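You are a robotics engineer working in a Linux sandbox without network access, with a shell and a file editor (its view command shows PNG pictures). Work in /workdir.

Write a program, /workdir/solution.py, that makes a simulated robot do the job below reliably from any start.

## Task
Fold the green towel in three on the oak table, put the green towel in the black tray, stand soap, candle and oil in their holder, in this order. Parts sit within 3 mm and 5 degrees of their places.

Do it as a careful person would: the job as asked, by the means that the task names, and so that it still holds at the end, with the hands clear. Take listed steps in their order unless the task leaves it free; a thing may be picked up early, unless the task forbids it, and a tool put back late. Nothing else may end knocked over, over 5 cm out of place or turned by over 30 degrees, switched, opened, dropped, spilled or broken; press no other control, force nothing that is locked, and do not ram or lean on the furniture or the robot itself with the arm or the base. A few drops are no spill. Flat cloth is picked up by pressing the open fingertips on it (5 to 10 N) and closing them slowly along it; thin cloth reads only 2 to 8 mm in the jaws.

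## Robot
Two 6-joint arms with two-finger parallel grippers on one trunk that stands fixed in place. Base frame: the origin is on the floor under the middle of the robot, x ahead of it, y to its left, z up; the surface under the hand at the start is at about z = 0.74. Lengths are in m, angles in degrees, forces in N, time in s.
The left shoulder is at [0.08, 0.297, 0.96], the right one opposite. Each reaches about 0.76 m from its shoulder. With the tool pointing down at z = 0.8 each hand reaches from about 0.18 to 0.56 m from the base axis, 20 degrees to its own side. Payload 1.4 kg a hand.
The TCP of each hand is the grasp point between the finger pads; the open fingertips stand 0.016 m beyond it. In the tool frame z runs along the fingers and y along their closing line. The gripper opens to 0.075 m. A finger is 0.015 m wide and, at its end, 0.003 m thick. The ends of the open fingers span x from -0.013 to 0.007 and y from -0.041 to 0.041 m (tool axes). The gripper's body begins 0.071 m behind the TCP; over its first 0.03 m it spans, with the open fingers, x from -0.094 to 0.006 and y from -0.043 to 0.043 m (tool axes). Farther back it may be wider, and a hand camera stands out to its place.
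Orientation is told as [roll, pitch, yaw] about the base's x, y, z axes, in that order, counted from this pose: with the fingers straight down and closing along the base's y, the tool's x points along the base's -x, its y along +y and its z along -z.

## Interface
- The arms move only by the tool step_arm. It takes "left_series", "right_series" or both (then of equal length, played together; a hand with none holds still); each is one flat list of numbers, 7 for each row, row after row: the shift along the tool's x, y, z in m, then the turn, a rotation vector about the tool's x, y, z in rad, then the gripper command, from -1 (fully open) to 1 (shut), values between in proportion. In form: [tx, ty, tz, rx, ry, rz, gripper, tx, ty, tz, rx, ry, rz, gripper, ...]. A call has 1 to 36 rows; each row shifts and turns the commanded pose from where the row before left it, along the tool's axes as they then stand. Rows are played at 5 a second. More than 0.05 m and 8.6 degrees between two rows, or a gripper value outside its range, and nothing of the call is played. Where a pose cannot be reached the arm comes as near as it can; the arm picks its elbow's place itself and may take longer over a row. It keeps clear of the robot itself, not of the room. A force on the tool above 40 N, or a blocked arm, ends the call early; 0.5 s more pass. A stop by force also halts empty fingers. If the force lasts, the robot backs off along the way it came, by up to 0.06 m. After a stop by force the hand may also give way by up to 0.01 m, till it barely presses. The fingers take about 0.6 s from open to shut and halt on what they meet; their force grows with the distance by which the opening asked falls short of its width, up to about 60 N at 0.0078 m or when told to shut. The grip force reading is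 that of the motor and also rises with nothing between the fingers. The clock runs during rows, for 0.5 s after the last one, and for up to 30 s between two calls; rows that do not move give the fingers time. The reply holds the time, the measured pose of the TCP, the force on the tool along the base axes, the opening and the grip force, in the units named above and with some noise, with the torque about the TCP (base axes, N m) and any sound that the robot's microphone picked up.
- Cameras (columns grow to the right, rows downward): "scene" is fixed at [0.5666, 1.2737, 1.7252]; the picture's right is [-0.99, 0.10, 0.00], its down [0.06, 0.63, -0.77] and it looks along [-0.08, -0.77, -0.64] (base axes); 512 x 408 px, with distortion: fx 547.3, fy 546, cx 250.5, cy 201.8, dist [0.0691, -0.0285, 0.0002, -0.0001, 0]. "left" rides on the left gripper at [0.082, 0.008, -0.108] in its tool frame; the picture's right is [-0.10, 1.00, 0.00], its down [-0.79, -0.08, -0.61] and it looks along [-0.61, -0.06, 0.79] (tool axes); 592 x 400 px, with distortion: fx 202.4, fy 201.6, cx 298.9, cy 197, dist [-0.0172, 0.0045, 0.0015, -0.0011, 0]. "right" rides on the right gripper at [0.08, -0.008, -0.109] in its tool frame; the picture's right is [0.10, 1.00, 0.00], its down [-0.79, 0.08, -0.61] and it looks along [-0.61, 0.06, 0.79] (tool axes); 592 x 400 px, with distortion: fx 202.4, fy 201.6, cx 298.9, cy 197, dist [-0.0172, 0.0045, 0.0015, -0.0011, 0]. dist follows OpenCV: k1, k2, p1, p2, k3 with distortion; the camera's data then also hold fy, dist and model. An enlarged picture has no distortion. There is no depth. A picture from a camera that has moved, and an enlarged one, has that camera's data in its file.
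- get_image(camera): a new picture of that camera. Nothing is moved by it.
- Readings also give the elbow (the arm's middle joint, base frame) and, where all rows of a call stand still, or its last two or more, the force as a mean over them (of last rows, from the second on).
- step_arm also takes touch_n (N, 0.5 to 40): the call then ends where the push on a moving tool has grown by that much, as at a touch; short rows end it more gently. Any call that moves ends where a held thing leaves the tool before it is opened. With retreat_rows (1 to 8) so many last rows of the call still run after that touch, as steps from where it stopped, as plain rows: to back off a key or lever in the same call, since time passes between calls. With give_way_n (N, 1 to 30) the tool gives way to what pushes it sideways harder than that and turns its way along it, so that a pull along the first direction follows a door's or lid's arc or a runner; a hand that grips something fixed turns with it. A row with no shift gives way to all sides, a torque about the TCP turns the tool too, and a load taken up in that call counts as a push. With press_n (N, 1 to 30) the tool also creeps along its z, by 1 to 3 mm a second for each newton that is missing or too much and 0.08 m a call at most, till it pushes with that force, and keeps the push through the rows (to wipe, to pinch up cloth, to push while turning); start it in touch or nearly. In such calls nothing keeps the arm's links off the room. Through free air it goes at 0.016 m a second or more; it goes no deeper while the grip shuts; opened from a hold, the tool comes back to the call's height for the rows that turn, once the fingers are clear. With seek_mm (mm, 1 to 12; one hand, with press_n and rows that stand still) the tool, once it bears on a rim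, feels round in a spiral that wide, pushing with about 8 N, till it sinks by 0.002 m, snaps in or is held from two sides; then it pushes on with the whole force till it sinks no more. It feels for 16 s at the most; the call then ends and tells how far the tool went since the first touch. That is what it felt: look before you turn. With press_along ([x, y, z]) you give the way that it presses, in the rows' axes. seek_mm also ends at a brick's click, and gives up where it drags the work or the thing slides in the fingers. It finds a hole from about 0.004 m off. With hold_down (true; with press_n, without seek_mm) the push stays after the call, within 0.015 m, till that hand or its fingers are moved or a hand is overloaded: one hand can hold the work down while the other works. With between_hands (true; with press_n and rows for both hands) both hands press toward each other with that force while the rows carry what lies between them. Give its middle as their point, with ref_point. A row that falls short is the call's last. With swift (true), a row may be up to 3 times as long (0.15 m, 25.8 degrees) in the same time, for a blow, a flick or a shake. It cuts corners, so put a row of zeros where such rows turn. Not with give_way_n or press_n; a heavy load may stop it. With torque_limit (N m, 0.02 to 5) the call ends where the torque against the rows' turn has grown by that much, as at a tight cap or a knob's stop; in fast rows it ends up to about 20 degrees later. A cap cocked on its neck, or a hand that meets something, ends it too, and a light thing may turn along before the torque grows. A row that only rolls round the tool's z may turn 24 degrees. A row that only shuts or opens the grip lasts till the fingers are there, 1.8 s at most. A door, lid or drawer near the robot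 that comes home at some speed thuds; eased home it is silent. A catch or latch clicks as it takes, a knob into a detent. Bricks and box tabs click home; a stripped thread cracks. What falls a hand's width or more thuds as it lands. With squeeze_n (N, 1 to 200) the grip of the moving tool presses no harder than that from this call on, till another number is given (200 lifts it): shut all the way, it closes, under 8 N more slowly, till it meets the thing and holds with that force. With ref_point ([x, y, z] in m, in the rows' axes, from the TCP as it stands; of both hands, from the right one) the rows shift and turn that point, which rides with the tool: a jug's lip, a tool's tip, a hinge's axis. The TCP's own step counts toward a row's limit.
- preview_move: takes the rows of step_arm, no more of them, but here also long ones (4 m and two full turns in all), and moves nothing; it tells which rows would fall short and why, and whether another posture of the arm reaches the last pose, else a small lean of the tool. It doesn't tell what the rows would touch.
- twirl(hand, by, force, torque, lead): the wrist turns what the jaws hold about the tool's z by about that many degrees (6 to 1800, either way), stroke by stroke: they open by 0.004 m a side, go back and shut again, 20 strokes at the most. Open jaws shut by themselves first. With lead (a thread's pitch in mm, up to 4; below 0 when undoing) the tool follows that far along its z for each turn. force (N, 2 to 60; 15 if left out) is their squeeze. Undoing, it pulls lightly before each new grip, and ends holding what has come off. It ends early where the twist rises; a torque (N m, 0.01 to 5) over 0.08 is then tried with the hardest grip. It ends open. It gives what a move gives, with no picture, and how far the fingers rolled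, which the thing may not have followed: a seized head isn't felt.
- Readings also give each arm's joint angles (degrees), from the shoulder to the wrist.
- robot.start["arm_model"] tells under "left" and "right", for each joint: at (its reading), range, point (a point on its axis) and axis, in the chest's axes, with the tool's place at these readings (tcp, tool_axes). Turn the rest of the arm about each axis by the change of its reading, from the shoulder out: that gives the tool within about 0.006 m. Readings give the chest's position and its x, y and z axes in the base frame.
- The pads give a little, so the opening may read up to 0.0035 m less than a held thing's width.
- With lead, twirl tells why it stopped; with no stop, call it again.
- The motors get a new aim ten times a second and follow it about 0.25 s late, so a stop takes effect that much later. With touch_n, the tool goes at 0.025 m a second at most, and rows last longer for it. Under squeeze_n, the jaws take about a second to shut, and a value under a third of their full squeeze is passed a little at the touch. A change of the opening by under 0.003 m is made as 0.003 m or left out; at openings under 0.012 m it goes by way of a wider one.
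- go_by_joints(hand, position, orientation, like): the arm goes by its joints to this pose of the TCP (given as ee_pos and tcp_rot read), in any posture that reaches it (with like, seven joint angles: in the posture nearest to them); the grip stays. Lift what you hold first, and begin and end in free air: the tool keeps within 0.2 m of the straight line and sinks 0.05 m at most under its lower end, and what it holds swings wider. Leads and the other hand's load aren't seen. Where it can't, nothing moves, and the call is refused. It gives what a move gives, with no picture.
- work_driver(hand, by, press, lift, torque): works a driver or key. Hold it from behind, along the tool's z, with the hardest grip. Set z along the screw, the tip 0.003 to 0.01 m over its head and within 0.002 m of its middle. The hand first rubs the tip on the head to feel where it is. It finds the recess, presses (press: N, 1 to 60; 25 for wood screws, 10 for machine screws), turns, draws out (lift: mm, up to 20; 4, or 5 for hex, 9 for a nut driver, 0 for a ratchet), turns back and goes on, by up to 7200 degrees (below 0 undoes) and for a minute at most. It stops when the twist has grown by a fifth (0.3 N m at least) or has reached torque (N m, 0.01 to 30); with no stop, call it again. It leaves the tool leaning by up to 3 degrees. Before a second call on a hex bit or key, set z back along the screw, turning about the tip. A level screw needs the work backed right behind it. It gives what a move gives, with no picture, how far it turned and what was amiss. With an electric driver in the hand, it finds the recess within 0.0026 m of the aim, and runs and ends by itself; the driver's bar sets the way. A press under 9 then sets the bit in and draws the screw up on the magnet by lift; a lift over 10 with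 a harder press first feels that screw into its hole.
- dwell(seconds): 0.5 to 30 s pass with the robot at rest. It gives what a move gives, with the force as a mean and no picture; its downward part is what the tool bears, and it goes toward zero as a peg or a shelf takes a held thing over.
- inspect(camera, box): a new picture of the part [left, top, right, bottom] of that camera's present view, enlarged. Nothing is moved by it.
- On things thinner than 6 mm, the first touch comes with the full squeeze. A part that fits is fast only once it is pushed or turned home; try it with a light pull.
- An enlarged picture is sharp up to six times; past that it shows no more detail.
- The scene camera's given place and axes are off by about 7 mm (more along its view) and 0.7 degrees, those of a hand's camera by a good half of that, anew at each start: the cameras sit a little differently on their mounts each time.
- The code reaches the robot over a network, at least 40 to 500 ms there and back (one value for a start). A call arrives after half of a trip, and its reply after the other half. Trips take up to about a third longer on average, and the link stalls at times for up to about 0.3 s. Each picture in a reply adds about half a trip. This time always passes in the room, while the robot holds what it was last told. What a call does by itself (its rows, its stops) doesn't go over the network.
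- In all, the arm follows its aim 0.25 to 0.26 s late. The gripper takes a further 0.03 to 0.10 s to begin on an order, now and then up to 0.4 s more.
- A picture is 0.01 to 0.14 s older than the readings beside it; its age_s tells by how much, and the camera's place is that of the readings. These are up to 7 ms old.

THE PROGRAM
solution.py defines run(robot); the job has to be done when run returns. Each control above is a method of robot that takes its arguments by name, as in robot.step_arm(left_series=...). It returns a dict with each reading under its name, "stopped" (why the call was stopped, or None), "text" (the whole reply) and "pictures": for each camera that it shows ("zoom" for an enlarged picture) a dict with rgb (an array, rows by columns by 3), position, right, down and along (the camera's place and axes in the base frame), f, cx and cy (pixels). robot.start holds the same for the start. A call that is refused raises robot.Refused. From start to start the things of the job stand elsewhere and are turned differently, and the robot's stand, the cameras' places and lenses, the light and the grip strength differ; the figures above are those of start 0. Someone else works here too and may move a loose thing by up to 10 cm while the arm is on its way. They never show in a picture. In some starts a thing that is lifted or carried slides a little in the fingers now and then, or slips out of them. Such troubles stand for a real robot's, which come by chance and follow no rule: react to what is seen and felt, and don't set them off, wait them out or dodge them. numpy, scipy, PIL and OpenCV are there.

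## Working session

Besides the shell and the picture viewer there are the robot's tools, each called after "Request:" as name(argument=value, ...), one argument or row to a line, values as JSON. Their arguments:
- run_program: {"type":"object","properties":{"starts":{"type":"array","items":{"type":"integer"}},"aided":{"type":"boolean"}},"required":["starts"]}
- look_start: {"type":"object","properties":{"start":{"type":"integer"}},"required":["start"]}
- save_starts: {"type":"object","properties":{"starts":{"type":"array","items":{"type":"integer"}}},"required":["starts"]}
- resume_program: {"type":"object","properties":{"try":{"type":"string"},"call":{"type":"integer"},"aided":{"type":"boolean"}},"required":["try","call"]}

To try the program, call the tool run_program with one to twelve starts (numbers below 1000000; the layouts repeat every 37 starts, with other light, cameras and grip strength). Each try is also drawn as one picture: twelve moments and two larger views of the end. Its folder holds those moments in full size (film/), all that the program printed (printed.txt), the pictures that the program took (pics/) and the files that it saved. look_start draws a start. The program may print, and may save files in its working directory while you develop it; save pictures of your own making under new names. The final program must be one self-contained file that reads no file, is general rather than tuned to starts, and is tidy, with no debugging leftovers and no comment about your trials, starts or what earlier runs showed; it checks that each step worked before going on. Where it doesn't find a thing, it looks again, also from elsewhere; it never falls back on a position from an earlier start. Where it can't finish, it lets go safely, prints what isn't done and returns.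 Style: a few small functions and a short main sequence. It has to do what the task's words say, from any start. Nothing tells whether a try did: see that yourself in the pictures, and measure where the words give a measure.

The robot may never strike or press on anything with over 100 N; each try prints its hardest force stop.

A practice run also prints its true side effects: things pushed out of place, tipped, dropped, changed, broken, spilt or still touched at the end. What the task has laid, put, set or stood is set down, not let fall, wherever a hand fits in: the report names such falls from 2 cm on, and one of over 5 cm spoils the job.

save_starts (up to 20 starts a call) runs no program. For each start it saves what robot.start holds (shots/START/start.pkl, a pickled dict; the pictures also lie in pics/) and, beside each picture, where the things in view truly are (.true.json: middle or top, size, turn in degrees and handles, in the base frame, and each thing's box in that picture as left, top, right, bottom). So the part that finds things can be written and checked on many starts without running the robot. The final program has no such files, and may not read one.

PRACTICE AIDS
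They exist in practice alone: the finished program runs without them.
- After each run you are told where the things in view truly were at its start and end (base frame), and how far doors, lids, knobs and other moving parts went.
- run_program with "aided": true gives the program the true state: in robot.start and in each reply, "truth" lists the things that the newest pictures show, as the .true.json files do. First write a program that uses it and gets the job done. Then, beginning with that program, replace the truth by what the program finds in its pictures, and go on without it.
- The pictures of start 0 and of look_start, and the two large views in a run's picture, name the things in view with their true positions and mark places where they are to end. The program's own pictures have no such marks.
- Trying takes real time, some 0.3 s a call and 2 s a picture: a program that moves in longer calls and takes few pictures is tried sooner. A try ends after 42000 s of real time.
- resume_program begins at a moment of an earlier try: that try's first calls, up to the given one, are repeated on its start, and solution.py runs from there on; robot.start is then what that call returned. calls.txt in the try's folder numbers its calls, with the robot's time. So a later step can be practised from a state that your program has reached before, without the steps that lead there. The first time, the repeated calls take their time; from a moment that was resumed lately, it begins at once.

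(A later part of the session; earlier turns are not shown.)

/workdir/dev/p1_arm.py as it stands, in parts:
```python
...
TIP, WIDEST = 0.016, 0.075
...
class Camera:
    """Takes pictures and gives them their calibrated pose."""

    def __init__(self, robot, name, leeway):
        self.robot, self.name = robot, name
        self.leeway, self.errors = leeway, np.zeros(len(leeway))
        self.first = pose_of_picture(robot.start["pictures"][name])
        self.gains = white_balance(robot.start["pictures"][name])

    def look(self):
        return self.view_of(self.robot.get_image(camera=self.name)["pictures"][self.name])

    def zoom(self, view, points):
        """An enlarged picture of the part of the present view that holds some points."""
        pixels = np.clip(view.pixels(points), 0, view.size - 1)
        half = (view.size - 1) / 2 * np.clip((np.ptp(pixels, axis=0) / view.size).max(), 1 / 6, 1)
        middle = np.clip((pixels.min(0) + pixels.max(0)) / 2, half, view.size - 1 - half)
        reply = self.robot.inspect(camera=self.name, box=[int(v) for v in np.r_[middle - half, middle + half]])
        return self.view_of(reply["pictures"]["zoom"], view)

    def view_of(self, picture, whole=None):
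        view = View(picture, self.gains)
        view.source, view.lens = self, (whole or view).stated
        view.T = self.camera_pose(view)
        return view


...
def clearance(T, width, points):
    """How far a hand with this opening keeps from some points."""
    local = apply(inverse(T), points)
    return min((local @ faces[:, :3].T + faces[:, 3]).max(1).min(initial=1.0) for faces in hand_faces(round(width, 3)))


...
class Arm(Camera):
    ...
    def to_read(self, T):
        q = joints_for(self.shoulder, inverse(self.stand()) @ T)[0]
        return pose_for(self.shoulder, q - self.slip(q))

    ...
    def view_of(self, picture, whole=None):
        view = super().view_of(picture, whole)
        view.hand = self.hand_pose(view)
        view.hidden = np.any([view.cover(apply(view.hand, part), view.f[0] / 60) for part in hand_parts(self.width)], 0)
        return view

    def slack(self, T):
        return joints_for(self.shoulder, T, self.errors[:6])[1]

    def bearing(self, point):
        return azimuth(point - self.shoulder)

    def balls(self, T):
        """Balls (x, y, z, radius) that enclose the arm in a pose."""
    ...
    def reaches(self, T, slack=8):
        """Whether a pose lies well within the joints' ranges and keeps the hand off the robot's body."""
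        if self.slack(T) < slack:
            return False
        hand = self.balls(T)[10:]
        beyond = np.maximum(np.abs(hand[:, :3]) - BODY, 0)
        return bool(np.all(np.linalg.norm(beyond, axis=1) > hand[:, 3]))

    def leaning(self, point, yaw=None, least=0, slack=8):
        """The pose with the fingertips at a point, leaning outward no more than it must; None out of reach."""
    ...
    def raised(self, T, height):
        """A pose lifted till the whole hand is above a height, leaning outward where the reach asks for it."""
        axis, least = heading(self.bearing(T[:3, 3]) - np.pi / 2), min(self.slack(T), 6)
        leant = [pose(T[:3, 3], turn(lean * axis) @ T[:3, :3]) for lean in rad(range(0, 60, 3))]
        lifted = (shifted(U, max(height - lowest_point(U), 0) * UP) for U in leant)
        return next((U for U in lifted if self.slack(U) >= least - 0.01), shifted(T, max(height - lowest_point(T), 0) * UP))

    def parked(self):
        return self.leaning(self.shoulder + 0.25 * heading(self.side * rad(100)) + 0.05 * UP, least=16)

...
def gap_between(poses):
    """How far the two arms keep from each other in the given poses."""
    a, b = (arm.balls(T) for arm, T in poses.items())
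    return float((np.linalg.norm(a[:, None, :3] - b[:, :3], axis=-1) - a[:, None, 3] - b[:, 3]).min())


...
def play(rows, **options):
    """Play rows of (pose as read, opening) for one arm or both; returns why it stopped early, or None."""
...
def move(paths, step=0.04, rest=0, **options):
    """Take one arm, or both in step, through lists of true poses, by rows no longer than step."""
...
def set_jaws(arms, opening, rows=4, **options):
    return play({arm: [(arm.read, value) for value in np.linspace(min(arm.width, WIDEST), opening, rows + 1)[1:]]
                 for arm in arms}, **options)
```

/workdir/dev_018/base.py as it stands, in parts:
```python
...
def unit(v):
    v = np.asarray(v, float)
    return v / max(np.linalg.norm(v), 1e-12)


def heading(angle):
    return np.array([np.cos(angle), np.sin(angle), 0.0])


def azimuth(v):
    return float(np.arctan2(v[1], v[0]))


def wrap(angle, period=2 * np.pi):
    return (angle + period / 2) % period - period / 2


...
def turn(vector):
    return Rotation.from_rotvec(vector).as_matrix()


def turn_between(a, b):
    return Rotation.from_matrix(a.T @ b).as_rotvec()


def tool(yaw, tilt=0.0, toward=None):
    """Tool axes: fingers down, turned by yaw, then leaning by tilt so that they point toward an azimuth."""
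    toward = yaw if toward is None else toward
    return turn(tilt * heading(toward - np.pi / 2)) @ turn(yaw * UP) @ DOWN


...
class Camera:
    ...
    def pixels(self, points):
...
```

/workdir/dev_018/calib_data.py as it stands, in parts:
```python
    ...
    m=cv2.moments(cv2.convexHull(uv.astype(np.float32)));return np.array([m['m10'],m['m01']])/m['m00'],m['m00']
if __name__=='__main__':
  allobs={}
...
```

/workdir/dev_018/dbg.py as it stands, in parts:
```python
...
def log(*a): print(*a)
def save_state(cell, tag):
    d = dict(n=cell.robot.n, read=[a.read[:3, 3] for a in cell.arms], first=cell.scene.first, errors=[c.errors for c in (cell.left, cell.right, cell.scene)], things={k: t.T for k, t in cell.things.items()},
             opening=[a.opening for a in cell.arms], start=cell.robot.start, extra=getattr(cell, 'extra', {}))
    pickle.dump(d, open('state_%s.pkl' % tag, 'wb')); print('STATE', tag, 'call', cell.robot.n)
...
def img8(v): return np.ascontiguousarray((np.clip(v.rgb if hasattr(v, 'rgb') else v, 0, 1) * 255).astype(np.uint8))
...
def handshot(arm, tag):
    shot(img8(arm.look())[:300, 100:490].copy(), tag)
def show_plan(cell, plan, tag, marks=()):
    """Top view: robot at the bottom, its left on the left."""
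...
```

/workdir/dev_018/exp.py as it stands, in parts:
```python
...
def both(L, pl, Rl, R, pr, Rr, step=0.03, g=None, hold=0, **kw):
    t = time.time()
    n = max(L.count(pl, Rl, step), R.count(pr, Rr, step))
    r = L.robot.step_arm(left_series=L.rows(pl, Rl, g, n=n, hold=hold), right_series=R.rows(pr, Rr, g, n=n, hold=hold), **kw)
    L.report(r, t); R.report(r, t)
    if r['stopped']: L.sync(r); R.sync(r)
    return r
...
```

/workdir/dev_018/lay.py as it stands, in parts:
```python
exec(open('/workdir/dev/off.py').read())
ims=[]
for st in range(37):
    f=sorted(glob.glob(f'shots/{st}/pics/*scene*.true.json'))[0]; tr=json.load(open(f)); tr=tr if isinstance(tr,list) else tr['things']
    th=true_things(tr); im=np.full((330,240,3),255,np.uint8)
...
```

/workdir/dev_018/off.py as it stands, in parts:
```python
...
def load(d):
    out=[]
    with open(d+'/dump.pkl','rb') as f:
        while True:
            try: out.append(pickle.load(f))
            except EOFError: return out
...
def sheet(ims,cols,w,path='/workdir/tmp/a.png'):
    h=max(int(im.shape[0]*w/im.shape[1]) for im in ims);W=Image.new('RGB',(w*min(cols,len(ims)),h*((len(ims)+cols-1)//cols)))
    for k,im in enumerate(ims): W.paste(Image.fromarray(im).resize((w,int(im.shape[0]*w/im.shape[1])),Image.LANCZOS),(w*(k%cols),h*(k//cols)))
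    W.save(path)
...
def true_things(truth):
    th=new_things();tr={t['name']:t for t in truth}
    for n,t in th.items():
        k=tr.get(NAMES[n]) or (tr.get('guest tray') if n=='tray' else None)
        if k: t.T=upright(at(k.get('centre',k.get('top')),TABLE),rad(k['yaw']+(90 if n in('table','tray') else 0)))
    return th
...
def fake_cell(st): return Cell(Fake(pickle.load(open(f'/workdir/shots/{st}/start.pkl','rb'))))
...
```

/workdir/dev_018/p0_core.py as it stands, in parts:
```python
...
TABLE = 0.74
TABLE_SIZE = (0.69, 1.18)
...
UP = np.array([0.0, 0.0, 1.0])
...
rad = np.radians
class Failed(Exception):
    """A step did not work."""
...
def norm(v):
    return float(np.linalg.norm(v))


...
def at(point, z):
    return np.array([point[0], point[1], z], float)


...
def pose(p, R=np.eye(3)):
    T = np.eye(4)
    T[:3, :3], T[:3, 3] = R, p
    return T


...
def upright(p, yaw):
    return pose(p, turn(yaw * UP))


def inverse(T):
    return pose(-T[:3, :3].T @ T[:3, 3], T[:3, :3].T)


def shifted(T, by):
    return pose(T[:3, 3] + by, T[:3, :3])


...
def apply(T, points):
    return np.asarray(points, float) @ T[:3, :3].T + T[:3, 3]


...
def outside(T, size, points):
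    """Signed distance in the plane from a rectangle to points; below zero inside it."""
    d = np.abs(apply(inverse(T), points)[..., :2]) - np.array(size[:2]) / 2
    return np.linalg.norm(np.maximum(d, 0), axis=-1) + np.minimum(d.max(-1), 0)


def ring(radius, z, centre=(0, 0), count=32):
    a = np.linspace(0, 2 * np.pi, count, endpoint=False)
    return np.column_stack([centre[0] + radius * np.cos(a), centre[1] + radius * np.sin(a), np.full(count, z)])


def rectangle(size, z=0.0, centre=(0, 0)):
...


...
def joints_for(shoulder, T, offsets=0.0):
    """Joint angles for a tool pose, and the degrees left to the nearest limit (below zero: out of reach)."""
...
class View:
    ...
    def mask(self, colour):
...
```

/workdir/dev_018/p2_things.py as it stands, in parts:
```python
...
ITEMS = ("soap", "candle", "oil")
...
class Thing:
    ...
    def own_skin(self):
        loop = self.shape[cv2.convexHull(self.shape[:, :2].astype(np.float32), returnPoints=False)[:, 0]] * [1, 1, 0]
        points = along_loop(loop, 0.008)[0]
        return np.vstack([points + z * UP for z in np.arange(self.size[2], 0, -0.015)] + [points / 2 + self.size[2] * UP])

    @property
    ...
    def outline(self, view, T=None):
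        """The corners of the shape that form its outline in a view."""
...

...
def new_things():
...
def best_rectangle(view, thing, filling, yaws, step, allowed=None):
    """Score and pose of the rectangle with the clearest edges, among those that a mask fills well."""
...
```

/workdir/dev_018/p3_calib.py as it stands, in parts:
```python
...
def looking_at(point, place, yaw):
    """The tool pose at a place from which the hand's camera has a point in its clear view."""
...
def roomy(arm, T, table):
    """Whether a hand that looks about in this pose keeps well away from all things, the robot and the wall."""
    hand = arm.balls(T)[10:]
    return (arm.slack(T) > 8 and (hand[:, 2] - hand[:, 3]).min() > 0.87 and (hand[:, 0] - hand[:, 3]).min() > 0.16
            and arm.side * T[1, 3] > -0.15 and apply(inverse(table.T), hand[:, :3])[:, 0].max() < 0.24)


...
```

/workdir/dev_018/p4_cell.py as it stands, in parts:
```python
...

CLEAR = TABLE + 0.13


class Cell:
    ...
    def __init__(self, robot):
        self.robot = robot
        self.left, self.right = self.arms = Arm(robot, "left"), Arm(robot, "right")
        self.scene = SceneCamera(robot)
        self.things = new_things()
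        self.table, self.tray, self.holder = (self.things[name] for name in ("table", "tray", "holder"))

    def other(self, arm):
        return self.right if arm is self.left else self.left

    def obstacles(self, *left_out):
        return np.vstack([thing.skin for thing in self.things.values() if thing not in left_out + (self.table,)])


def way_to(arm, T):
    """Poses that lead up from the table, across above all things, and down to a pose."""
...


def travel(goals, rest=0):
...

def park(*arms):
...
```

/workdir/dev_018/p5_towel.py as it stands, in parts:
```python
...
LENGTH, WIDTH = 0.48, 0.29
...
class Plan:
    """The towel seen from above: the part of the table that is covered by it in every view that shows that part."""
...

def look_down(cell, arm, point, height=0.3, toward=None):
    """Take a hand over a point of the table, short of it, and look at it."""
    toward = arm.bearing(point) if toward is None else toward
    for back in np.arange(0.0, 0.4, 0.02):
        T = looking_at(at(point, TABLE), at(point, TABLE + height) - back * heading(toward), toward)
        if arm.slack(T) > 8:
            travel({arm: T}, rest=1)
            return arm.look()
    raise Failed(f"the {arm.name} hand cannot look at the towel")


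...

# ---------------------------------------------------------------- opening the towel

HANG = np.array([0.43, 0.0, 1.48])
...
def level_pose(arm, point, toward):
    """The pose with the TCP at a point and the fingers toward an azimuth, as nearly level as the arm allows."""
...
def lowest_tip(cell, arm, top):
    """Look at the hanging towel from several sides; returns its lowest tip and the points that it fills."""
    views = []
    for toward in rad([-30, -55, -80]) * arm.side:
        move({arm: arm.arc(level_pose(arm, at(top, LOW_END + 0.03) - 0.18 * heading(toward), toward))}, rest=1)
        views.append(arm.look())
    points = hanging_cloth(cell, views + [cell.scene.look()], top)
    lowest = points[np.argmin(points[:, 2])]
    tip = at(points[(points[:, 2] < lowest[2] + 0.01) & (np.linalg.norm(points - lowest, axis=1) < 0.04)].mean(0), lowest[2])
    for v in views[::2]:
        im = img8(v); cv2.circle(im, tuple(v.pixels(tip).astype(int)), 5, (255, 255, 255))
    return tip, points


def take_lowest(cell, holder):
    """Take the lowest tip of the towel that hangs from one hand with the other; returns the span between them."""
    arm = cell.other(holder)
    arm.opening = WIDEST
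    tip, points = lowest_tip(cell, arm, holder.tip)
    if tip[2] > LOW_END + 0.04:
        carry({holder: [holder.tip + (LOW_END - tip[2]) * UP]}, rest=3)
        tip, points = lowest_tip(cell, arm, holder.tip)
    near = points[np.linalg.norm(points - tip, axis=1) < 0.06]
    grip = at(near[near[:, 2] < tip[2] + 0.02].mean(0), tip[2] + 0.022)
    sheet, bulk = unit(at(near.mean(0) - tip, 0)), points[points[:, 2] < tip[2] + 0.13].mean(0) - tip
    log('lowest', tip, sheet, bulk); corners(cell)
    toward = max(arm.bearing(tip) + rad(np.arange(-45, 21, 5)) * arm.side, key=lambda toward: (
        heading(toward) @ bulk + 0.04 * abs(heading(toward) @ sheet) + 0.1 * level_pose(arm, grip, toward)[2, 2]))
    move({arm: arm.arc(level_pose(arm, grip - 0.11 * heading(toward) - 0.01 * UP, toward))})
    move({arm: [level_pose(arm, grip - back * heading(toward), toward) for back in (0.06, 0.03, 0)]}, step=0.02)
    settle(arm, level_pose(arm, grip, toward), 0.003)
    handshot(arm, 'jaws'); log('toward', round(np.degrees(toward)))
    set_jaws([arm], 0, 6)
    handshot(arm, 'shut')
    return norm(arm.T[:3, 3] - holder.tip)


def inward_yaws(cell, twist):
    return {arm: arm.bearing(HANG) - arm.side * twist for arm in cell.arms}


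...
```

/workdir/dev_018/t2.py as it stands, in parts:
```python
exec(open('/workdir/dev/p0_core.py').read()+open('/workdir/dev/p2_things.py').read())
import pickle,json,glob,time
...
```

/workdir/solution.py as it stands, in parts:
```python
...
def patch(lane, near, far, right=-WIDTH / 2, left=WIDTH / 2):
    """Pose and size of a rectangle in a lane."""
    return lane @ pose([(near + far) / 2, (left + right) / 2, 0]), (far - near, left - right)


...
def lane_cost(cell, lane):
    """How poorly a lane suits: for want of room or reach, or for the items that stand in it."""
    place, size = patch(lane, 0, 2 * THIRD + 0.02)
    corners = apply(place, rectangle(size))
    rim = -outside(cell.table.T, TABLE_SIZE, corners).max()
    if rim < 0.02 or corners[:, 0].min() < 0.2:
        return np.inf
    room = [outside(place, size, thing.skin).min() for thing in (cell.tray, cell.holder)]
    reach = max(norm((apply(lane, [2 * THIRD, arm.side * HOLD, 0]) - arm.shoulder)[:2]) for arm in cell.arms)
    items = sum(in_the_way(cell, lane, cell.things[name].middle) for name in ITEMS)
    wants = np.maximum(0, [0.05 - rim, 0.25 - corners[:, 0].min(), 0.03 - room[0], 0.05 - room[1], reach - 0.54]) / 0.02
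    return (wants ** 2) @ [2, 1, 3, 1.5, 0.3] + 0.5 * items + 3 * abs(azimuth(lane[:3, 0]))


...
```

```bash
cd /workdir && python - <<'E'
p='dev/p2_things.py'; s=open(p).read()
s=s.replace('''        return np.vstack([points + z * UP for z in np.arange(self.size[2], 0, -0.015)] + [points / 2 + self.size[2] * UP])
''','''        walls = [points + z * UP for z in np.arange(self.size[2], 0, -0.015)]
        return np.vstack(walls if self.name == "tray" else walls + [points / 2 + self.size[2] * UP])
''')
open(p,'w').write(s)
p='dev/p3_calib.py'; s=open(p).read()
s=s.replace('''    return (arm.slack(T) > 8 and (hand[:, 2] - hand[:, 3]).min() > 0.87 and (hand[:, 0] - hand[:, 3]).min() > 0.16
            and arm.side * T[1, 3] > -0.15 and apply(inverse(table.T), hand[:, :3])[:, 0].max() < 0.24)''','''    return (arm.reaches(T) and (hand[:, 2] - hand[:, 3]).min() > 0.87 and arm.side * T[1, 3] > -0.15
            and apply(inverse(table.T), hand[:, :3])[:, 0].max() < 0.26)''')
open(p,'w').write(s)
p='dev/p4_cell.py'; s=open(p).read()
s=s.replace('''    def obstacles(self''','''    def allows(self, arm, T, slack=8):
        """Whether an arm can take a pose, clear of the other as that stands now."""
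        return arm.reaches(T, slack) and gap_between({arm: T, self.other(arm): self.other(arm).T}) > ELBOW_ROOM

    def obstacles(self''')
s=s.replace("CLEAR = TABLE + 0.13\n","CLEAR = TABLE + 0.13\nELBOW_ROOM = 0.012\n")
open(p,'w').write(s)

p='dev/p5_towel.py'; s=open(p).read()
a=s.index("def look_down"); b=s.index("# ---------------------------------------------------------------- opening the towel")
s=s[:a].rstrip()+'''

    def corner_near(self, point, inward, within):
        """The tip that best fits a place and a direction into the cloth; None if there is none."""
        tips = [tip for tip in self.tips if norm((tip.point - point)[:2]) < within and tip.inward @ unit(inward) > 0.4]
        return min(tips, key=lambda tip: norm((tip.point - point)[:2]) / within + 4 * tip.bluntness, default=None)

    @cached_property
    def box(self):
        """Pose and size of the smallest rectangle round the towel, its long side along x."""
        middle, size, angle = cv2.minAreaRect(self.outline[:, :2].astype(np.float32))
        return upright(at(middle, TABLE), rad(angle + 90 * (size[0] < size[1]))), np.array([max(size), min(size)])


def look_down(cell, arm, point, height=0.34):
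    """Take a hand over a point of the table, or as near to that as it can, and look at the point."""
    toward = arm.bearing(point)
    for back in sorted(np.arange(-0.1, 0.4, 0.02), key=abs):
        T = looking_at(at(point, TABLE), at(point, TABLE + height) - back * heading(toward), toward)
        if cell.allows(arm, T):
            travel({arm: T}, rest=1)
            return arm.look()
    raise Failed(f"the {arm.name} hand cannot look at the towel")


def towel_plan(cell, middle=None, half=0.3):
    """Look at the towel from two sides; without a place to look at, search the table for it first."""
    park(*(arm for arm in cell.arms if not holds_cloth(arm)))
    scene = cell.scene.look()
    if middle is None:
        plan = Plan(cell, [scene], cell.table.T[:3, 3], 0.7)
        if plan.area < 0.005:
            raise Failed("the towel is not to be seen")
        middle = plan.box[0][:3, 3]
    close = cell.scene.zoom(scene, at(middle, TABLE) + ring(half, 0))
    return Plan(cell, [close, look_down(cell, cell.right if middle[1] < 0.2 else cell.left, middle)], middle, half)


# ---------------------------------------------------------------- handling cloth

def yaw_of(T):
    """How far a tool is turned about its own axis, counted as if it pointed straight down."""
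    axis = np.cross(T[:3, 2], -UP)
    return azimuth(-turn(unit(axis) * np.arccos(np.clip(-T[2, 2], -1, 1))) @ T[:3, 0])


def tipped_apart(poses):
    """The poses of both hands, tipped away from each other about their fingertips till the arms are clear."""
    for angle in rad(range(0, 45, 2)):
        tipped = {arm: pose(apply(T, TIP * UP), turn([-arm.side * angle, 0, 0]) @ T[:3, :3]) @ pose(-TIP * UP)
                  for arm, T in poses.items()}
        tipped = {arm: T if arm.slack(T) > 3 else poses[arm] for arm, T in tipped.items()}
        if gap_between(tipped) > ELBOW_ROOM:
            return tipped
    return poses


def stations_along(arm, route, yaw):
    """Poses that lead the fingertips through some points while the hand turns to a yaw and leans as it must."""
    route = [arm.tip] + list(route)
    points = np.vstack([np.linspace(a, b, 7)[1:] for a, b in zip(route, route[1:])])
    start = wrap(yaw_of(arm.T) - arm.bearing(arm.tip))
    end = start if yaw is None else wrap(yaw - arm.bearing(points[-1]))
    twists = np.clip(np.interp(np.arange(len(points)), [-1, min(11, len(points) - 1)], [start, end]), -1.85, 1.85)
    poses = [arm.leaning(point, arm.bearing(point) + twist) for point, twist in zip(points, twists)]
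    if any(T is None for T in poses):
        raise Failed(f"the {arm.name} hand cannot reach along its way")
    return poses


def carry(routes, yaws=None, step=0.035, rest=0):
    """Lead the fingertips of one hand, or of both in step, through lists of points."""
    paths = {arm: stations_along(arm, route, (yaws or {}).get(arm)) for arm, route in routes.items()}
    if len(paths) == 2:
        pairs = [tipped_apart(dict(zip(paths, poses))) for poses in zip(*paths.values())]
        paths = {arm: [pair[arm] for pair in pairs] for arm in paths}
    move(paths, step=step, rest=rest)


def pinch_pose(cell, arm, point, yaw, leeway, lean=0):
    """A pose with both fingertips level on a point, turned and leaning about as asked; None if there is none."""
    obstacles, choices = cell.obstacles(), []
    for twist, flip, tilt in product(range(-leeway, leeway + 1, 15), (0, np.pi), range(-32, 37, 4)):
        T = pose(point, tool(yaw + flip + rad(twist), rad(tilt))) @ pose([0.003 - np.clip(tilt, -8, 8) / 1200, 0, -TIP])
        choices.append((abs(tilt - lean) + abs(twist) / 2 + 2 * abs(joints_for(arm.shoulder, T)[0][5]), T))
    return next((T for _, T in sorted(choices, key=lambda entry: entry[0]) if cell.allows(arm, T)
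                 and cell.allows(arm, shifted(T, 0.04 * UP), 4) and clearance(T, 0.056, obstacles) > 0.008), None)


def holds_cloth(arm):
    return arm.opening == 0 and arm.width > 0.001


def pinch(arm, T, opening, force=7):
    """Press the open fingertips on the cloth and close them slowly along it; returns whether cloth comes up."""
    arm.opening = opening
    move({arm: [shifted(T, 0.025 * UP), shifted(T, 0.007 * UP)]}, step=0.015, rest=1)
    press(arm, force, [opening] * 5 + list(np.linspace(opening, 0, 10)[1:]) + [0, 0])
    play({arm: [(shifted(arm.read, rise * UP), 0) for rise in (0, 0.008, 0.016, 0.02, 0.02)]})
    return holds_cloth(arm)


def let_go(*arms):
    set_jaws(arms, 0.04)
    move({arm: [shifted(arm.T, 0.02 * UP), arm.raised(arm.T, CLEAR)] for arm in arms})


def pinch_tip(cell, arm, tip, leeway, lean=0):
    """Look closely at a tip of the towel and pinch it, with the fingers on either side of its middle line."""
    def aim(inset):
        T = pinch_pose(cell, arm, tip.point + inset * tip.inward, azimuth(tip.inward), leeway, lean)
        if T is None:
            raise Failed("a corner of the towel is out of reach")
        return T

    for attempt, (inset, opening) in enumerate(((0.032, 0.046), (0.037, 0.051), (0.043, 0.056))):
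        arm.opening, above = opening, arm.raised(aim(inset), TABLE + 0.05)
        move({arm: [above] if attempt else way_to(arm, above)}, rest=1)
        plan = Plan(cell, [arm.look()], tip.point, 0.1); show_plan(cell, plan, 'close', [tip.point]) #D
        tip = plan.corner_near(tip.point, tip.inward, 0.04)
        if tip is None:
            raise Failed("a corner of the towel is not where it was")
        T = aim(inset); ok = pinch(arm, T, opening); log('PINCH', arm.name[0], attempt, round(1000 * arm.width, 1), 'tilt', round(np.degrees(np.arccos(-T[2, 2]))), 'twist', round(np.degrees(wrap(yaw_of(T) - azimuth(tip.inward), np.pi)))) #D
        if ok:
            return
        set_jaws([arm], opening)
    raise Failed("the towel cannot be pinched")


'''+s[b:]
a=s.index("def inward_yaws")
s=s[:a]+'''def hand_over(cell, holder, span):
    """Raise the lower hand level with the upper one, which then lets go, and take its place."""
    arm = cell.other(holder)
    ways = [0.43 * span * np.array([0, arm.side * np.sin(angle), -np.cos(angle)]) for angle in rad([30, 65, 100])]
    middles = np.linspace((arm.tip + holder.tip) / 2, HANG - 0.06 * UP, 4)[1:]
    carry({arm: middles + ways, holder: middles - ways}, {a: a.bearing(HANG) - a.side * rad(100) for a in cell.arms})
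    set_jaws([holder], WIDEST)
    carry({holder: [holder.tip - 0.1 * heading(holder.bearing(holder.tip)) + [0, 0.08 * holder.side, 0]]})
    park(holder)
    carry({arm: [HANG]}, {arm: arm.bearing(HANG)}, rest=5)
'''
s=s.replace('''    for v in views[::2]:
        im = img8(v); cv2.circle(im, tuple(v.pixels(tip).astype(int)), 5, (255, 255, 255))
''','').replace("    log('lowest', tip, sheet, bulk); corners(cell)\n","").replace("; log('toward', round(np.degrees(toward)))","").replace("    handshot(arm, 'shut')\n","")
open(p,'w').write(s)

p='dev/p1_arm.py'; s=open(p).read()
s+='''

def press(arm, force, openings):
    """Let the hand sink straight down till it bears on something with a force, while the jaws take some openings."""
    rows = [(arm.read @ pose([0.0006 * (i % 2 == 0), 0, 0]), value) for i, value in enumerate(openings)]
    return play({arm: rows}, press_n=force, press_along=[float(v) for v in -arm.T[2, :3]])
'''
open(p,'w').write(s)
E
cat > dev/p6_lane.py <<'E'


# ---------------------------------------------------------------- where to fold

PANEL = 0.153


def patch(lane, near, far, right=-WIDTH / 2, left=WIDTH / 2):
    """Pose and size of a rectangle in a lane."""
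    return lane @ pose([(near + far) / 2, (left + right) / 2, 0]), (far - near, left - right)


def in_the_way(lane, points):
    return outside(*patch(lane, -0.15, 0.32, -0.5, WIDTH / 2 + 0.11), points) < 0


def lane_cost(cell, lane):
    """How poorly a lane suits: for want of room or reach, or for the items that stand in it."""
    place, size = patch(lane, -0.04, 0.22)
    corners = apply(place, rectangle(size))
    rim = -outside(cell.table.T, TABLE_SIZE, corners).max()
    if rim < 0.02 or corners[:, 0].min() < 0.23:
        return np.inf
    room = [outside(place, size, thing.skin).min() for thing in (cell.tray, cell.holder)]
    reach = max(norm((apply(lane, [0.2, arm.side * 0.125, 0]) - arm.shoulder)[:2]) for arm in cell.arms)
    items = sum(in_the_way(lane, cell.things[name].middle) for name in ITEMS)
    wants = np.maximum(0, [0.06 - rim, 0.3 - corners[:, 0].min(), 0.05 - room[0], 0.07 - room[1], reach - 0.52]) / 0.02
    return (wants ** 2) @ [1.5, 0.7, 2, 1.5, 0.3] + 0.5 * items + 4 * abs(azimuth(lane[:3, 0]))


def choose_lane(cell):
    """Where to fold: the middle of the near side of the folded towel, with x pointing away from the robot."""
    lanes = [upright([x, y, 0], rad(yaw)) for x, y, yaw in product(
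        np.arange(0.28, 0.5, 0.01), np.arange(-0.36, 0.25, 0.01), range(-40, 41, 5))]
    return min(lanes, key=lambda lane: lane_cost(cell, lane))
E
cat > dev/t16.py <<'E'
exec(open('/workdir/dev/off.py').read())
ims=[]
def true_cell(st):
    c=fake_cell(st); f=sorted(glob.glob(f'shots/{st}/pics/*scene*.true.json'))[0]; tr=json.load(open(f)); tr=tr if isinstance(tr,list) else tr['things']
    for n,t in true_things(tr).items(): c.things[n].T=t.T
    if c.table.T is None: c.table.T=cell_table(c)
    for a in c.arms: a.read=a.to_read(a.parked())
    return c,tr
def cell_table(c):
    v=c.scene.view_of(c.robot.start['pictures']['scene'])
    return best_rectangle(v, c.table, v.mask("wood") * 0.5, rad(np.arange(-60, 61, 2)), 0.012)[1]
if __name__=='__main__':
  L={}
  for st in range(37):
    c,tr=true_cell(st); t0=time.time(); L[st]=lane=choose_lane(c)
    im=np.full((250,180,3),255,np.uint8)
    px=lambda p:(np.stack([(np.asarray(p)[...,0]+0.0)*180,(0.62-np.asarray(p)[...,1])*180],-1)).round().astype(np.int32)
    for n,col in (('table',(200,140,60)),('tray',(0,0,0)),('holder',(120,120,120)),('soap',(200,80,200)),('candle',(255,60,0)),('oil',(0,0,255))):
        t=c.things[n]; cv2.polylines(im,[px(apply(t.T,rectangle(t.size)))],True,col,2 if n!='table' else 1)
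    P,S=patch(lane,-0.04,0.22); cv2.polylines(im,[px(apply(P,rectangle(S)))],True,(0,160,0),1)
    reach=[norm((apply(lane, [0.2, arm.side * .125, 0]) - arm.shoulder)[:2]) for arm in c.arms]
    cv2.putText(im,'%d c%.0f r%.2f n%d t%.2f'%(st,lane_cost(c,lane),max(reach),sum(in_the_way(lane,c.things[n].middle) for n in ITEMS),norm((c.tray.middle-c.right.shoulder)[:2])),(1,14),0,0.42,(255,0,0),1); ims.append(im)
  print(time.time()-t0); sheet(ims,10,180); pickle.dump(L,open('tmp/lanes.pkl','wb'))
E
python dev/t16.py
```

```text
3.8870747089385986
```

View /workdir/tmp/a.png

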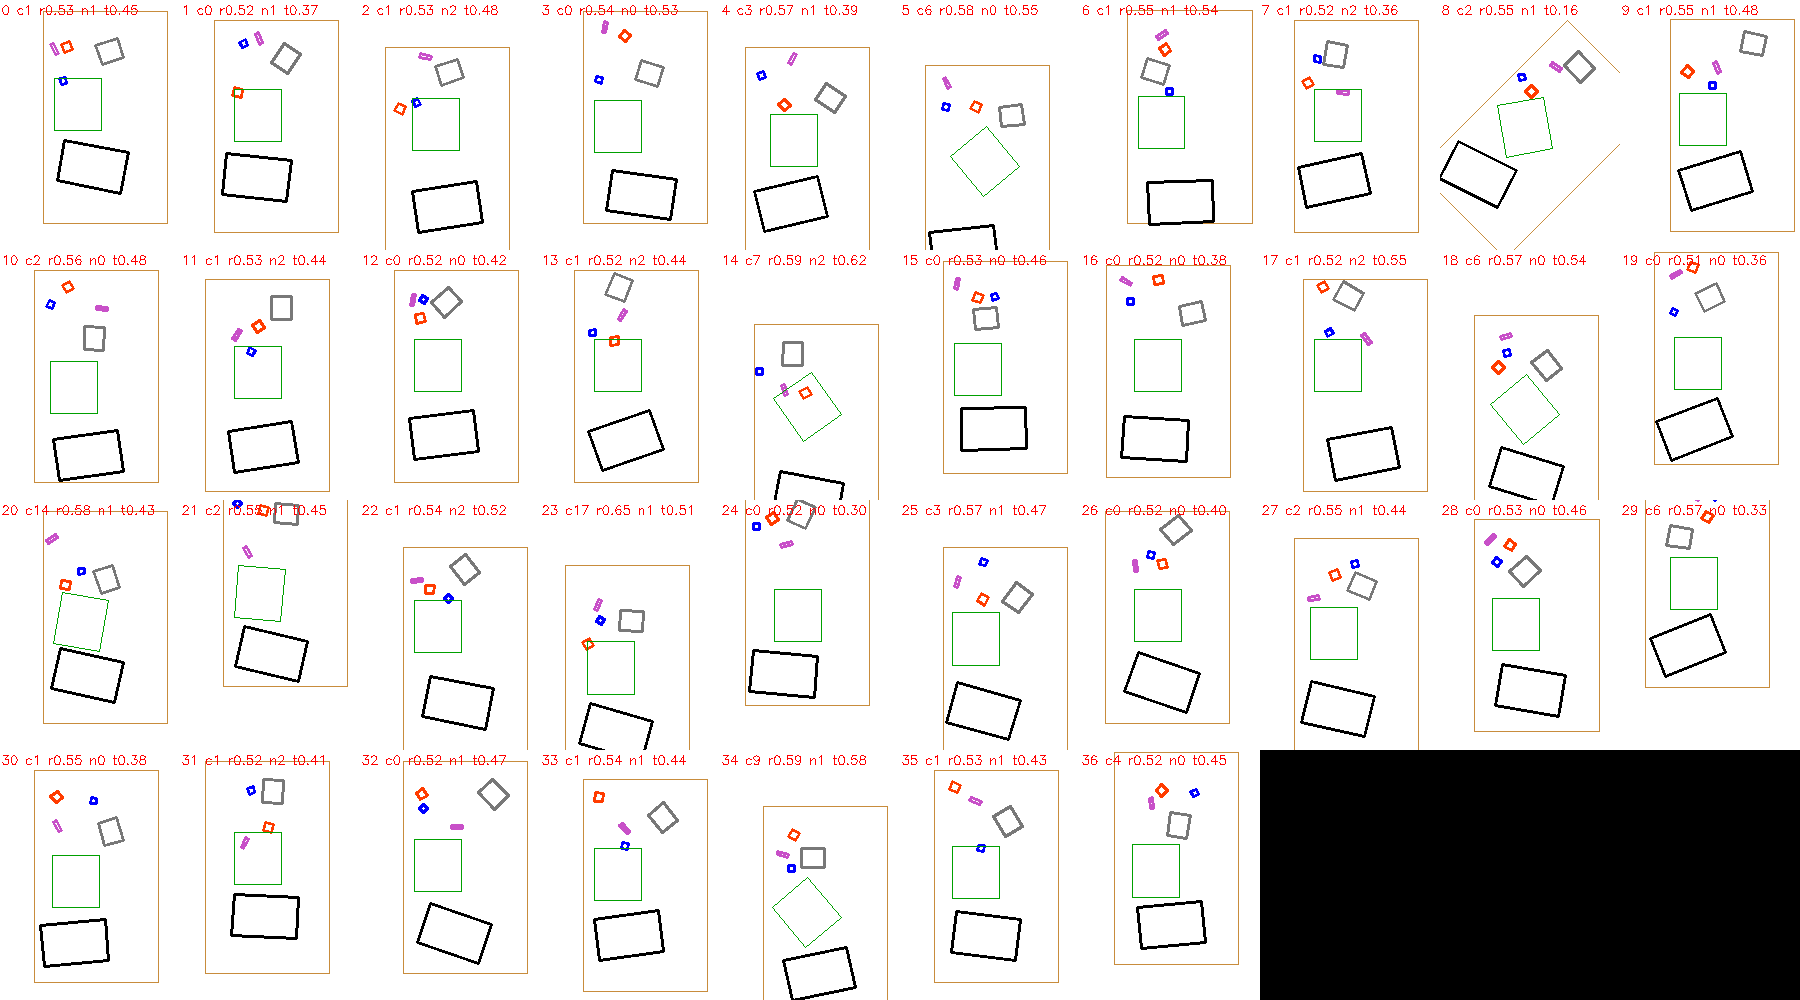

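```bash
cd /workdir && sed -i 's/@ \[1.5, 0.7, 2, 1.5, 0.3\] + 0.5 \* items + 4 \* abs(azimuth(lane\[:3, 0\]))/@ [1.5, 0.7, 2, 1.5, 0.2] + 0.5 * items + 4 * abs(yaw) + 12 * yaw ** 2/; s/    items = sum(in_the_way(lane, cell.things\[name\].middle) for name in ITEMS)/    items, yaw = sum(in_the_way(lane, cell.things[name].middle) for name in ITEMS), azimuth(lane[:3, 0])/' dev/p6_lane.py && cat > dev/p7_fold.py <<'E'


# ---------------------------------------------------------------- folding

TRAILING = [(0.1, 0.16), (0.02, 0.34), (-0.06, 0.5)], [(-0.06, 0.47), (0.0, 0.42), (0.14, 0.29), (0.21, 0.17), (0.2, 0.05)]
RAISING = [(0.08, 0.16), (0.14, 0.32), (0.2, 0.5)]
FIRST_LAYER = [(0.2, 0.48), (0.13, 0.43), (0.0, 0.31), (-0.04, 0.28)]
UPPER_LAYERS = [(0.02, 0.27), (0.12, 0.2), (0.19, 0.12), (0.12, 0.13), (0.05, 0.07), (0.02, 0.025)]


def lift_heap(cell):
    """Pinch the sharpest tip of the towel and hang the towel from it; returns the arm that holds it."""
    plan = towel_plan(cell)
    park(*cell.arms)
    choices = [(tip.bluntness + 0.5 * (1 + T[2, 2]) + 0.05 * arm.side, arm, tip) for arm in cell.arms for tip in plan.tips
               for T in [pinch_pose(cell, arm, tip.point + 0.032 * tip.inward, azimuth(tip.inward), 90)] if T is not None]
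    if not choices:
        raise Failed("the towel is out of reach")
    _, arm, tip = min(choices, key=lambda entry: entry[0])
    show_plan(cell, plan, 'heap', [tip.point]) #D
    pinch_tip(cell, arm, tip, 90)
    middle = plan.box[0][:3, 3]
    route = [arm.tip + 0.06 * UP, at(0.8 * middle + 0.2 * HANG, 1.0), at(0.6 * middle + 0.4 * HANG, 1.28), HANG]
    carry({arm: route}, {arm: arm.bearing(HANG)}, rest=4)
    return arm


def take_diagonal(cell, holder):
    """Pass the towel from hand to hand till they hold opposite corners; returns the span between them."""
    for _ in range(8):
        span, arm = take_lowest(cell, holder), cell.other(holder)
        log('SPAN', arm.name[0], round(span, 3), round(1000 * arm.width, 1), grips(cell)) #D
        if not holds_cloth(holder):
            raise Failed("the towel slipped out of the hand")
        if not holds_cloth(arm):
            set_jaws([arm], WIDEST)
        elif span > 0.47:
            return span
        else:
            hand_over(cell, holder, span)
            holder = arm
    raise Failed("no opposite corners of the towel were caught")


def lay_flaps(cell, span):
    """Lay the towel down by its diagonal, so that the corners which hang from it trail toward the robot."""
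    left, right = cell.arms
    yaw = azimuth(cell.lane[:3, 0])
    across = (span - 0.005) * heading(yaw / 2 - np.pi / 2)
    way = apply(cell.lane, [[u, 0.14, z] for u, z in ((-0.04, 1.1), (-0.04, 1.0), (0.05, 0.88), (0.12, 0.81), (0.17, 0.76))])
    carry({left: [(left.tip + way[0]) / 2 + [0, 0.03, 0], way[0]], right: [(right.tip + way[0] + across) / 2, way[0] + across]},
          {left: yaw - rad(90), right: yaw + rad(70)}, rest=1)
    carry({left: way, right: np.maximum(way + 0.99 * across, [0, -1, 0.78])}, step=0.025)
    let_go(right)


def take_short_edge(cell):
    """Get two corners of a short edge into the hands, from however the towel lies."""
    lay_flaps(cell, take_diagonal(cell, lift_heap(cell)))
    held, axes = cell.left.tip, cell.lane[:3, :3]
    plan = towel_plan(cell, held + axes @ [-0.16, -0.18, 0])
    tip = plan.corner_near(held + axes @ [-0.19, -0.15, 0], axes[:, 0], 0.13)
    show_plan(cell, plan, 'flaps', [tip.point] if tip else []); save_state(cell, 'flaps') #D
    if tip is None or not holds_cloth(cell.left):
        raise Failed("no second corner of the towel lies open")
    pinch_tip(cell, cell.right, tip, 45, lean=8)
    log('AB', grips(cell)) #D


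def lead_edge(cell, lane, way, span, step=0.025, rest=0):
    """Carry the edge between the hands along the lane, through pairs of distance and height."""
    yaws = {arm: azimuth(lane[:3, 0]) - arm.side * rad(45) for arm in cell.arms}
    carry({arm: apply(lane, [[u, arm.side * span / 2, TABLE + h] for u, h in way]) for arm in cell.arms}, yaws, step, rest)
    if not all(holds_cloth(arm) for arm in cell.arms):
        raise Failed("a corner of the towel slipped out of the fingers")


def free_edge(plan, lane, u, way):
    """The left and right corner of the towel's edge that lies across the lane, facing one way along it; or None."""
    tips = [plan.corner_near(apply(lane, [u, side * WIDTH / 2, 0]), lane[:3, :3] @ [-way, -side, 0], 0.12) for side in (1, -1)]
    log('EDGE', [(1000 * apply(inverse(lane), t.point)[:2]).round().astype(int).tolist() + [round(t.bluntness, 2)] if t else None for t in tips], None in tips or round(norm(tips[0].point - tips[1].point), 3)) #D
    return None if None in tips or norm(tips[0].point - tips[1].point) < 0.2 else tips


def change_ends(cell, span):
    """Lay the towel down with its free edge flat, and take the corners of that edge; returns their span."""
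    lead_edge(cell, cell.lane, TRAILING[0], span, 0.035, rest=4)
    corners(cell, 'hang1', apply(cell.lane, [0, 0, 1.0]), 0.4) #D
    lead_edge(cell, cell.lane, TRAILING[1], span)
    let_go(*cell.arms)
    plan = towel_plan(cell, apply(cell.lane, [0.02, 0, 0]))
    tips = free_edge(plan, cell.lane, -0.03, -1)
    show_plan(cell, plan, 'open', [t.point for t in tips or []]); save_state(cell, 'open') #D
    if tips is None:
        raise Failed("no edge of the towel lies open")
    park(*cell.arms)
    for arm, tip in zip(cell.arms, tips):
        pinch_tip(cell, arm, tip, 30, lean=16)
    log('CD', grips(cell), round(norm(cell.left.tip - cell.right.tip), 3)) #D
    return norm(cell.left.tip - cell.right.tip)


def lay_first_layer(cell, span):
    """Lay the lower third of the hanging towel down; returns the lane that fits it, or None if it lies badly."""
    lead_edge(cell, cell.lane, RAISING, span, 0.035, rest=4)
    corners(cell, 'hang2', apply(cell.lane, [0.2, 0, 1.0]), 0.4) #D
    lead_edge(cell, cell.lane, FIRST_LAYER, span, rest=1)
    middle = apply(cell.lane, [PANEL, 0, TABLE])
    plan = Plan(cell, [cell.scene.zoom(cell.scene.look(), middle + ring(0.25, 0))], middle, 0.27)
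    tips = free_edge(plan, cell.lane, PANEL, 1)
    show_plan(cell, plan, 'first', [t.point for t in tips or []]) #D
    if tips is None:
        return None
    edge = tips[0].point - tips[1].point
    lane = upright(at(tips[1].point + edge / 2, 0), azimuth(edge) - np.pi / 2) @ pose([-PANEL, 0, 0])
    fits = abs(norm(edge) - WIDTH) < 0.025 and norm(turn_between(lane, cell.lane)) < 0.3 and norm((lane - cell.lane)[:3, 3]) < 0.06
    return lane if fits else None


def folded_towel(cell, middle):
    """Pose of the towel, if it lies folded in three."""
    plan = towel_plan(cell, middle, 0.25)
    T, size = plan.box
    show_plan(cell, plan, 'pack'); log('PACK', size.round(3), round(plan.area / size.prod(), 2), pack_truth(cell)) #D
    if not (abs(size[0] - WIDTH) < 0.04 and abs(size[1] - PANEL) < 0.045 and plan.area > 0.82 * size.prod()):
        raise Failed("the towel does not lie folded in three")
    return T


def fold_towel(cell):
    """Fold the towel in three by laying it down to and fro; returns its pose."""
    take_short_edge(cell)
    span = 0.22
    for _ in range(3):
        span = change_ends(cell, span)
        lane = lay_first_layer(cell, span) if span > 0.22 else None
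        if lane is not None:
            save_state(cell, 'first') #D
            lead_edge(cell, lane, UPPER_LAYERS, span)
            let_go(*cell.arms)
            return folded_towel(cell, apply(lane, [PANEL / 2, 0, 0]))
    raise Failed("the towel does not lie down straight")


def lay_in_tray(cell, T):
    """Pinch the folded towel in its middle and set it down along the tray."""
    arm = cell.right
    grip = pinch_pose(cell, arm, at(T[:3, 3], TABLE + 0.014), azimuth(T[:3, 1]), 0)
    if grip is None:
        raise Failed("the folded towel is out of reach")
    arm.opening = 0.07
    travel({arm: arm.raised(grip, TABLE + 0.05)})
    pinch(arm, grip, 0.07, 9)
    log('MID', round(1000 * arm.width, 1)) #D
    carry({arm: [at(arm.tip, TABLE + 0.08)]}); corners(cell, 'up1', arm.tip, 0.2) #D
    carry({arm: [at(arm.tip, TABLE + 0.19)]}, step=0.02); corners(cell, 'up2', arm.tip - 0.1 * UP, 0.2) #D
    goal = cell.tray.T[:3, 3]
    yaw = arm.bearing(goal) + wrap(azimuth(cell.tray.T[:3, 1]) - arm.bearing(goal), np.pi)
    carry({arm: [at((arm.tip + goal) / 2, TABLE + 0.2), at(goal, TABLE + 0.19)]}, {arm: yaw}, step=0.025, rest=3)
    corners(cell, 'over', arm.tip - 0.1 * UP, 0.25) #D
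    carry({arm: [at(goal, TABLE + 0.1)]}, step=0.015); corners(cell, 'down', goal, 0.25) #D
    carry({arm: [at(goal, TABLE + 0.025)]}, step=0.015)
    set_jaws([arm], 0.07)
    move({arm: [shifted(arm.T, 0.02 * UP), arm.raised(arm.T, CLEAR)]})
    T = folded_towel(cell, goal)


def put_down(cell):
    """Lay down in the lane what still hangs from a hand, and open both."""
    lower, upper = sorted(cell.arms, key=lambda arm: (holds_cloth(arm), arm.tip[2]))
    try:
        set_jaws([lower], WIDEST)
        if holds_cloth(upper) and upper.tip[2] > TABLE + 0.06:
            park(lower)
            over = apply(cell.lane, [0.06, -0.03, 0])
            carry({upper: [at(over, np.clip(upper.tip[2], 0.95, 1.3)), at(over, 1.0), at(over, TABLE + 0.06)]})
    finally:
        set_jaws(cell.arms, WIDEST)
E
python - <<'E'
p='/workdir/dev/p4_cell.py'; s=open(p).read()
s=s.replace('''        self.things = new_things()
''','''        self.things, self.lane = new_things(), None
''')
open(p,'w').write(s)
E
cat > dev/t20.py <<'E'
__name__='x'
exec(open('/workdir/dev/t16.py').read())
W={}
def note(k,v): W[k]=min(W.get(k,(9e9,))[0:2],(round(float(v),3),TAG[0]))
TAG=['']
def move(paths,step=0.04,rest=0,**o):
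    n=len(next(iter(paths.values())))
    for i in range(n):
        P={a:(paths[a][i] if a in paths else a.T) for a in C.arms}
        note('gap',gap_between(P))
        for a in paths:
            h=a.balls(P[a])[10:]; note('slack',a.slack(P[a])); note('body',(np.linalg.norm(np.maximum(np.abs(h[:,:3])-BODY,0),axis=1)-h[:,3]).min())
            note('obst',clearance(P[a],0.0,OB))
    for a in paths: a.read=a.to_read(paths[a][-1])
def set_jaws(*a,**k): pass
def holds_cloth(a): return True
def pin(c,arm,p,inward,lee,lean):
    T=pinch_pose(c,arm,p+0.032*unit(inward),azimuth(inward),lee,lean)
    if T is None: raise Failed('no pinch')
    travel({arm:arm.raised(T,TABLE+0.05)}); move({arm:[T,shifted(T,0.02*UP)]})
    return '%d/%d'%(np.degrees(np.arccos(-T[2,2]))+.5,np.degrees(wrap(yaw_of(T)-azimuth(inward),np.pi)))
for st in range(37):
    C,tr=true_cell(st); c=C; c.lane=lane=choose_lane(c); W.clear(); L,R=c.arms; out=[]; ax=lane[:3,:3]
    for n in ITEMS:
        if in_the_way(lane,c.things[n].middle): c.things[n].T=upright([0.4,0.8,TABLE],0)
    OB=c.obstacles(c.tray)
    for a in c.arms: a.look=lambda:None
    try:
        h=c.arms[st%2]; o=c.other(h); sp=(0.3,0.42)[st//2%2]
        TAG[0]='over'; h.read=h.to_read(h.leaning(at(HANG,0.95+sp))); o.read=o.to_read(level_pose(o,at(HANG,0.95),o.bearing(HANG))); hand_over(c,h,sp)
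        TAG[0]='flaps'; h.read=h.to_read(level_pose(h,at(HANG,0.95),h.bearing(HANG))); lay_flaps(c,0.52)
        TAG[0]='B'; park(R); look_down(c,R,L.tip+ax@[-0.16,-0.18,0]); out.append(pin(c,R,at(L.tip+ax@[-0.18,-0.14,0],0.744),ax@[1,-0.1,0],45,8))
        TAG[0]='trail0'; lead_edge(c,lane,TRAILING[0],0.22); TAG[0]='trail1'; lead_edge(c,lane,TRAILING[1],0.22); let_go(L,R); park(L,R)
        TAG[0]='CD'
        for a in c.arms: out.append(pin(c,a,apply(lane,[-0.04,a.side*0.145,0.744]),ax@[1,-a.side,0],30,16))
        for TAG[0],w in (('raise',RAISING),('first',FIRST_LAYER),('upper',UPPER_LAYERS)): lead_edge(c,lane,w,0.24)
        TAG[0]='end'; let_go(L,R); park(L,R)
        TAG[0]='mid'; out.append(pin(c,R,apply(lane,[0.05,0,0.754]),ax@[1,0,0],0,0))
    except Failed as e: out.append('FAIL %s %s'%(TAG[0],e))
    print(st,lane[:2,3].round(2),round(np.degrees(azimuth(ax[:,0]))),*out,{k:v for k,v in W.items() if v[0]<{'gap':0.008,'slack':2,'body':0,'obst':0.015}[k]})
E
python dev/t20.py
```

```text
0 [0.34 0.04] 0 8/0 16/0 16/0 4/0 {'gap': (0.003, 'B'), 'body': (-0.007, 'CD')}
1 [ 0.34 -0.02] 0 8/0 16/0 16/0 0/0 {'body': (-0.006, 'CD')}
2 [ 0.34 -0.07] 0 FAIL B the right hand cannot look at the towel {}
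3 [ 0.34 -0.08] 0 FAIL B the right hand cannot look at the towel {}
4 [ 0.32 -0.16] 0 FAIL B the right hand cannot look at the towel {}
5 [ 0.29 -0.23] 0 FAIL B the right hand cannot look at the towel {}
6 [ 0.36 -0.06] 0 8/0 16/0 16/0 0/0 {}
7 [ 0.34 -0.02] 0 8/0 16/0 16/0 0/0 {'body': (-0.006, 'CD')}
8 [ 0.38 -0.09] 5 8/0 16/0 16/0 0/0 {}
9 [ 0.37 -0.04] 0 8/0 16/0 16/0 0/0 {}
10 [ 0.33 -0.15] 0 FAIL B the right hand cannot look at the towel {}
11 [ 0.34 -0.06] 0 FAIL B the right hand cannot look at the towel {}
12 [ 0.34 -0.02] 0 8/0 16/0 16/0 0/0 {'body': (-0.006, 'CD')}
13 [ 0.34 -0.02] 0 8/0 16/0 16/0 0/0 {'body': (-0.006, 'CD')}
14 [ 0.32 -0.23] 0 FAIL B the right hand cannot look at the towel {}
15 [ 0.34 -0.04] 0 8/0 16/0 16/0 0/0 {'body': (-0.007, 'CD')}
16 [ 0.34 -0.02] 0 8/0 16/0 16/0 0/0 {'body': (-0.006, 'CD')}
17 [ 0.34 -0.09] 0 FAIL B the right hand cannot look at the towel {}
18 [ 0.3  -0.25] 0 FAIL B the right hand cannot look at the towel {}
19 [ 0.34 -0.01] 0 8/0 16/0 16/0 0/0 {'body': (-0.004, 'CD')}
20 [ 0.36 -0.04] -10 8/-14 16/0 16/0 0/0 {'gap': (0.005, 'B'), 'body': (-0.01, 'CD')}
21 [0.34 0.11] 0 12/0 16/0 16/0 20/0 {'gap': (-0.007, 'B'), 'body': (-0.008, 'CD')}
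22 [ 0.34 -0.08] 0 FAIL B the right hand cannot look at the towel {}
23 [ 0.31 -0.31] 0 FAIL B the right hand cannot look at the towel {}
24 [ 0.34 -0.02] 0 8/0 16/0 16/0 0/0 {'body': (-0.006, 'CD')}
25 [ 0.33 -0.15] 0 FAIL B the right hand cannot look at the towel {}
26 [ 0.34 -0.02] 0 8/0 16/0 16/0 0/0 {'body': (-0.006, 'CD')}
27 [ 0.33 -0.13] 0 FAIL B the right hand cannot look at the towel {}
28 [ 0.34 -0.07] 0 FAIL B the right hand cannot look at the towel {}
29 [0.33 0.16] 0 20/0 16/0 16/0 32/0 {'gap': (-0.012, 'B'), 'body': (-0.009, 'CD')}
30 [ 0.33 -0.11] 0 FAIL B the right hand cannot look at the towel {}
31 [0.34 0.02] 0 8/0 16/0 16/0 0/0 {'body': (-0.006, 'CD')}
32 [ 0.34 -0.02] 0 8/0 16/0 16/0 0/0 {'body': (-0.006, 'CD')}
33 [ 0.34 -0.07] 0 FAIL B the right hand cannot look at the towel {}
34 [ 0.33 -0.24] 0 FAIL B the right hand cannot look at the towel {}
35 [ 0.34 -0.07] 0 FAIL B the right hand cannot look at the towel {}
36 [ 0.33 -0.05] 0 FAIL B the right hand cannot look at the towel {}
```

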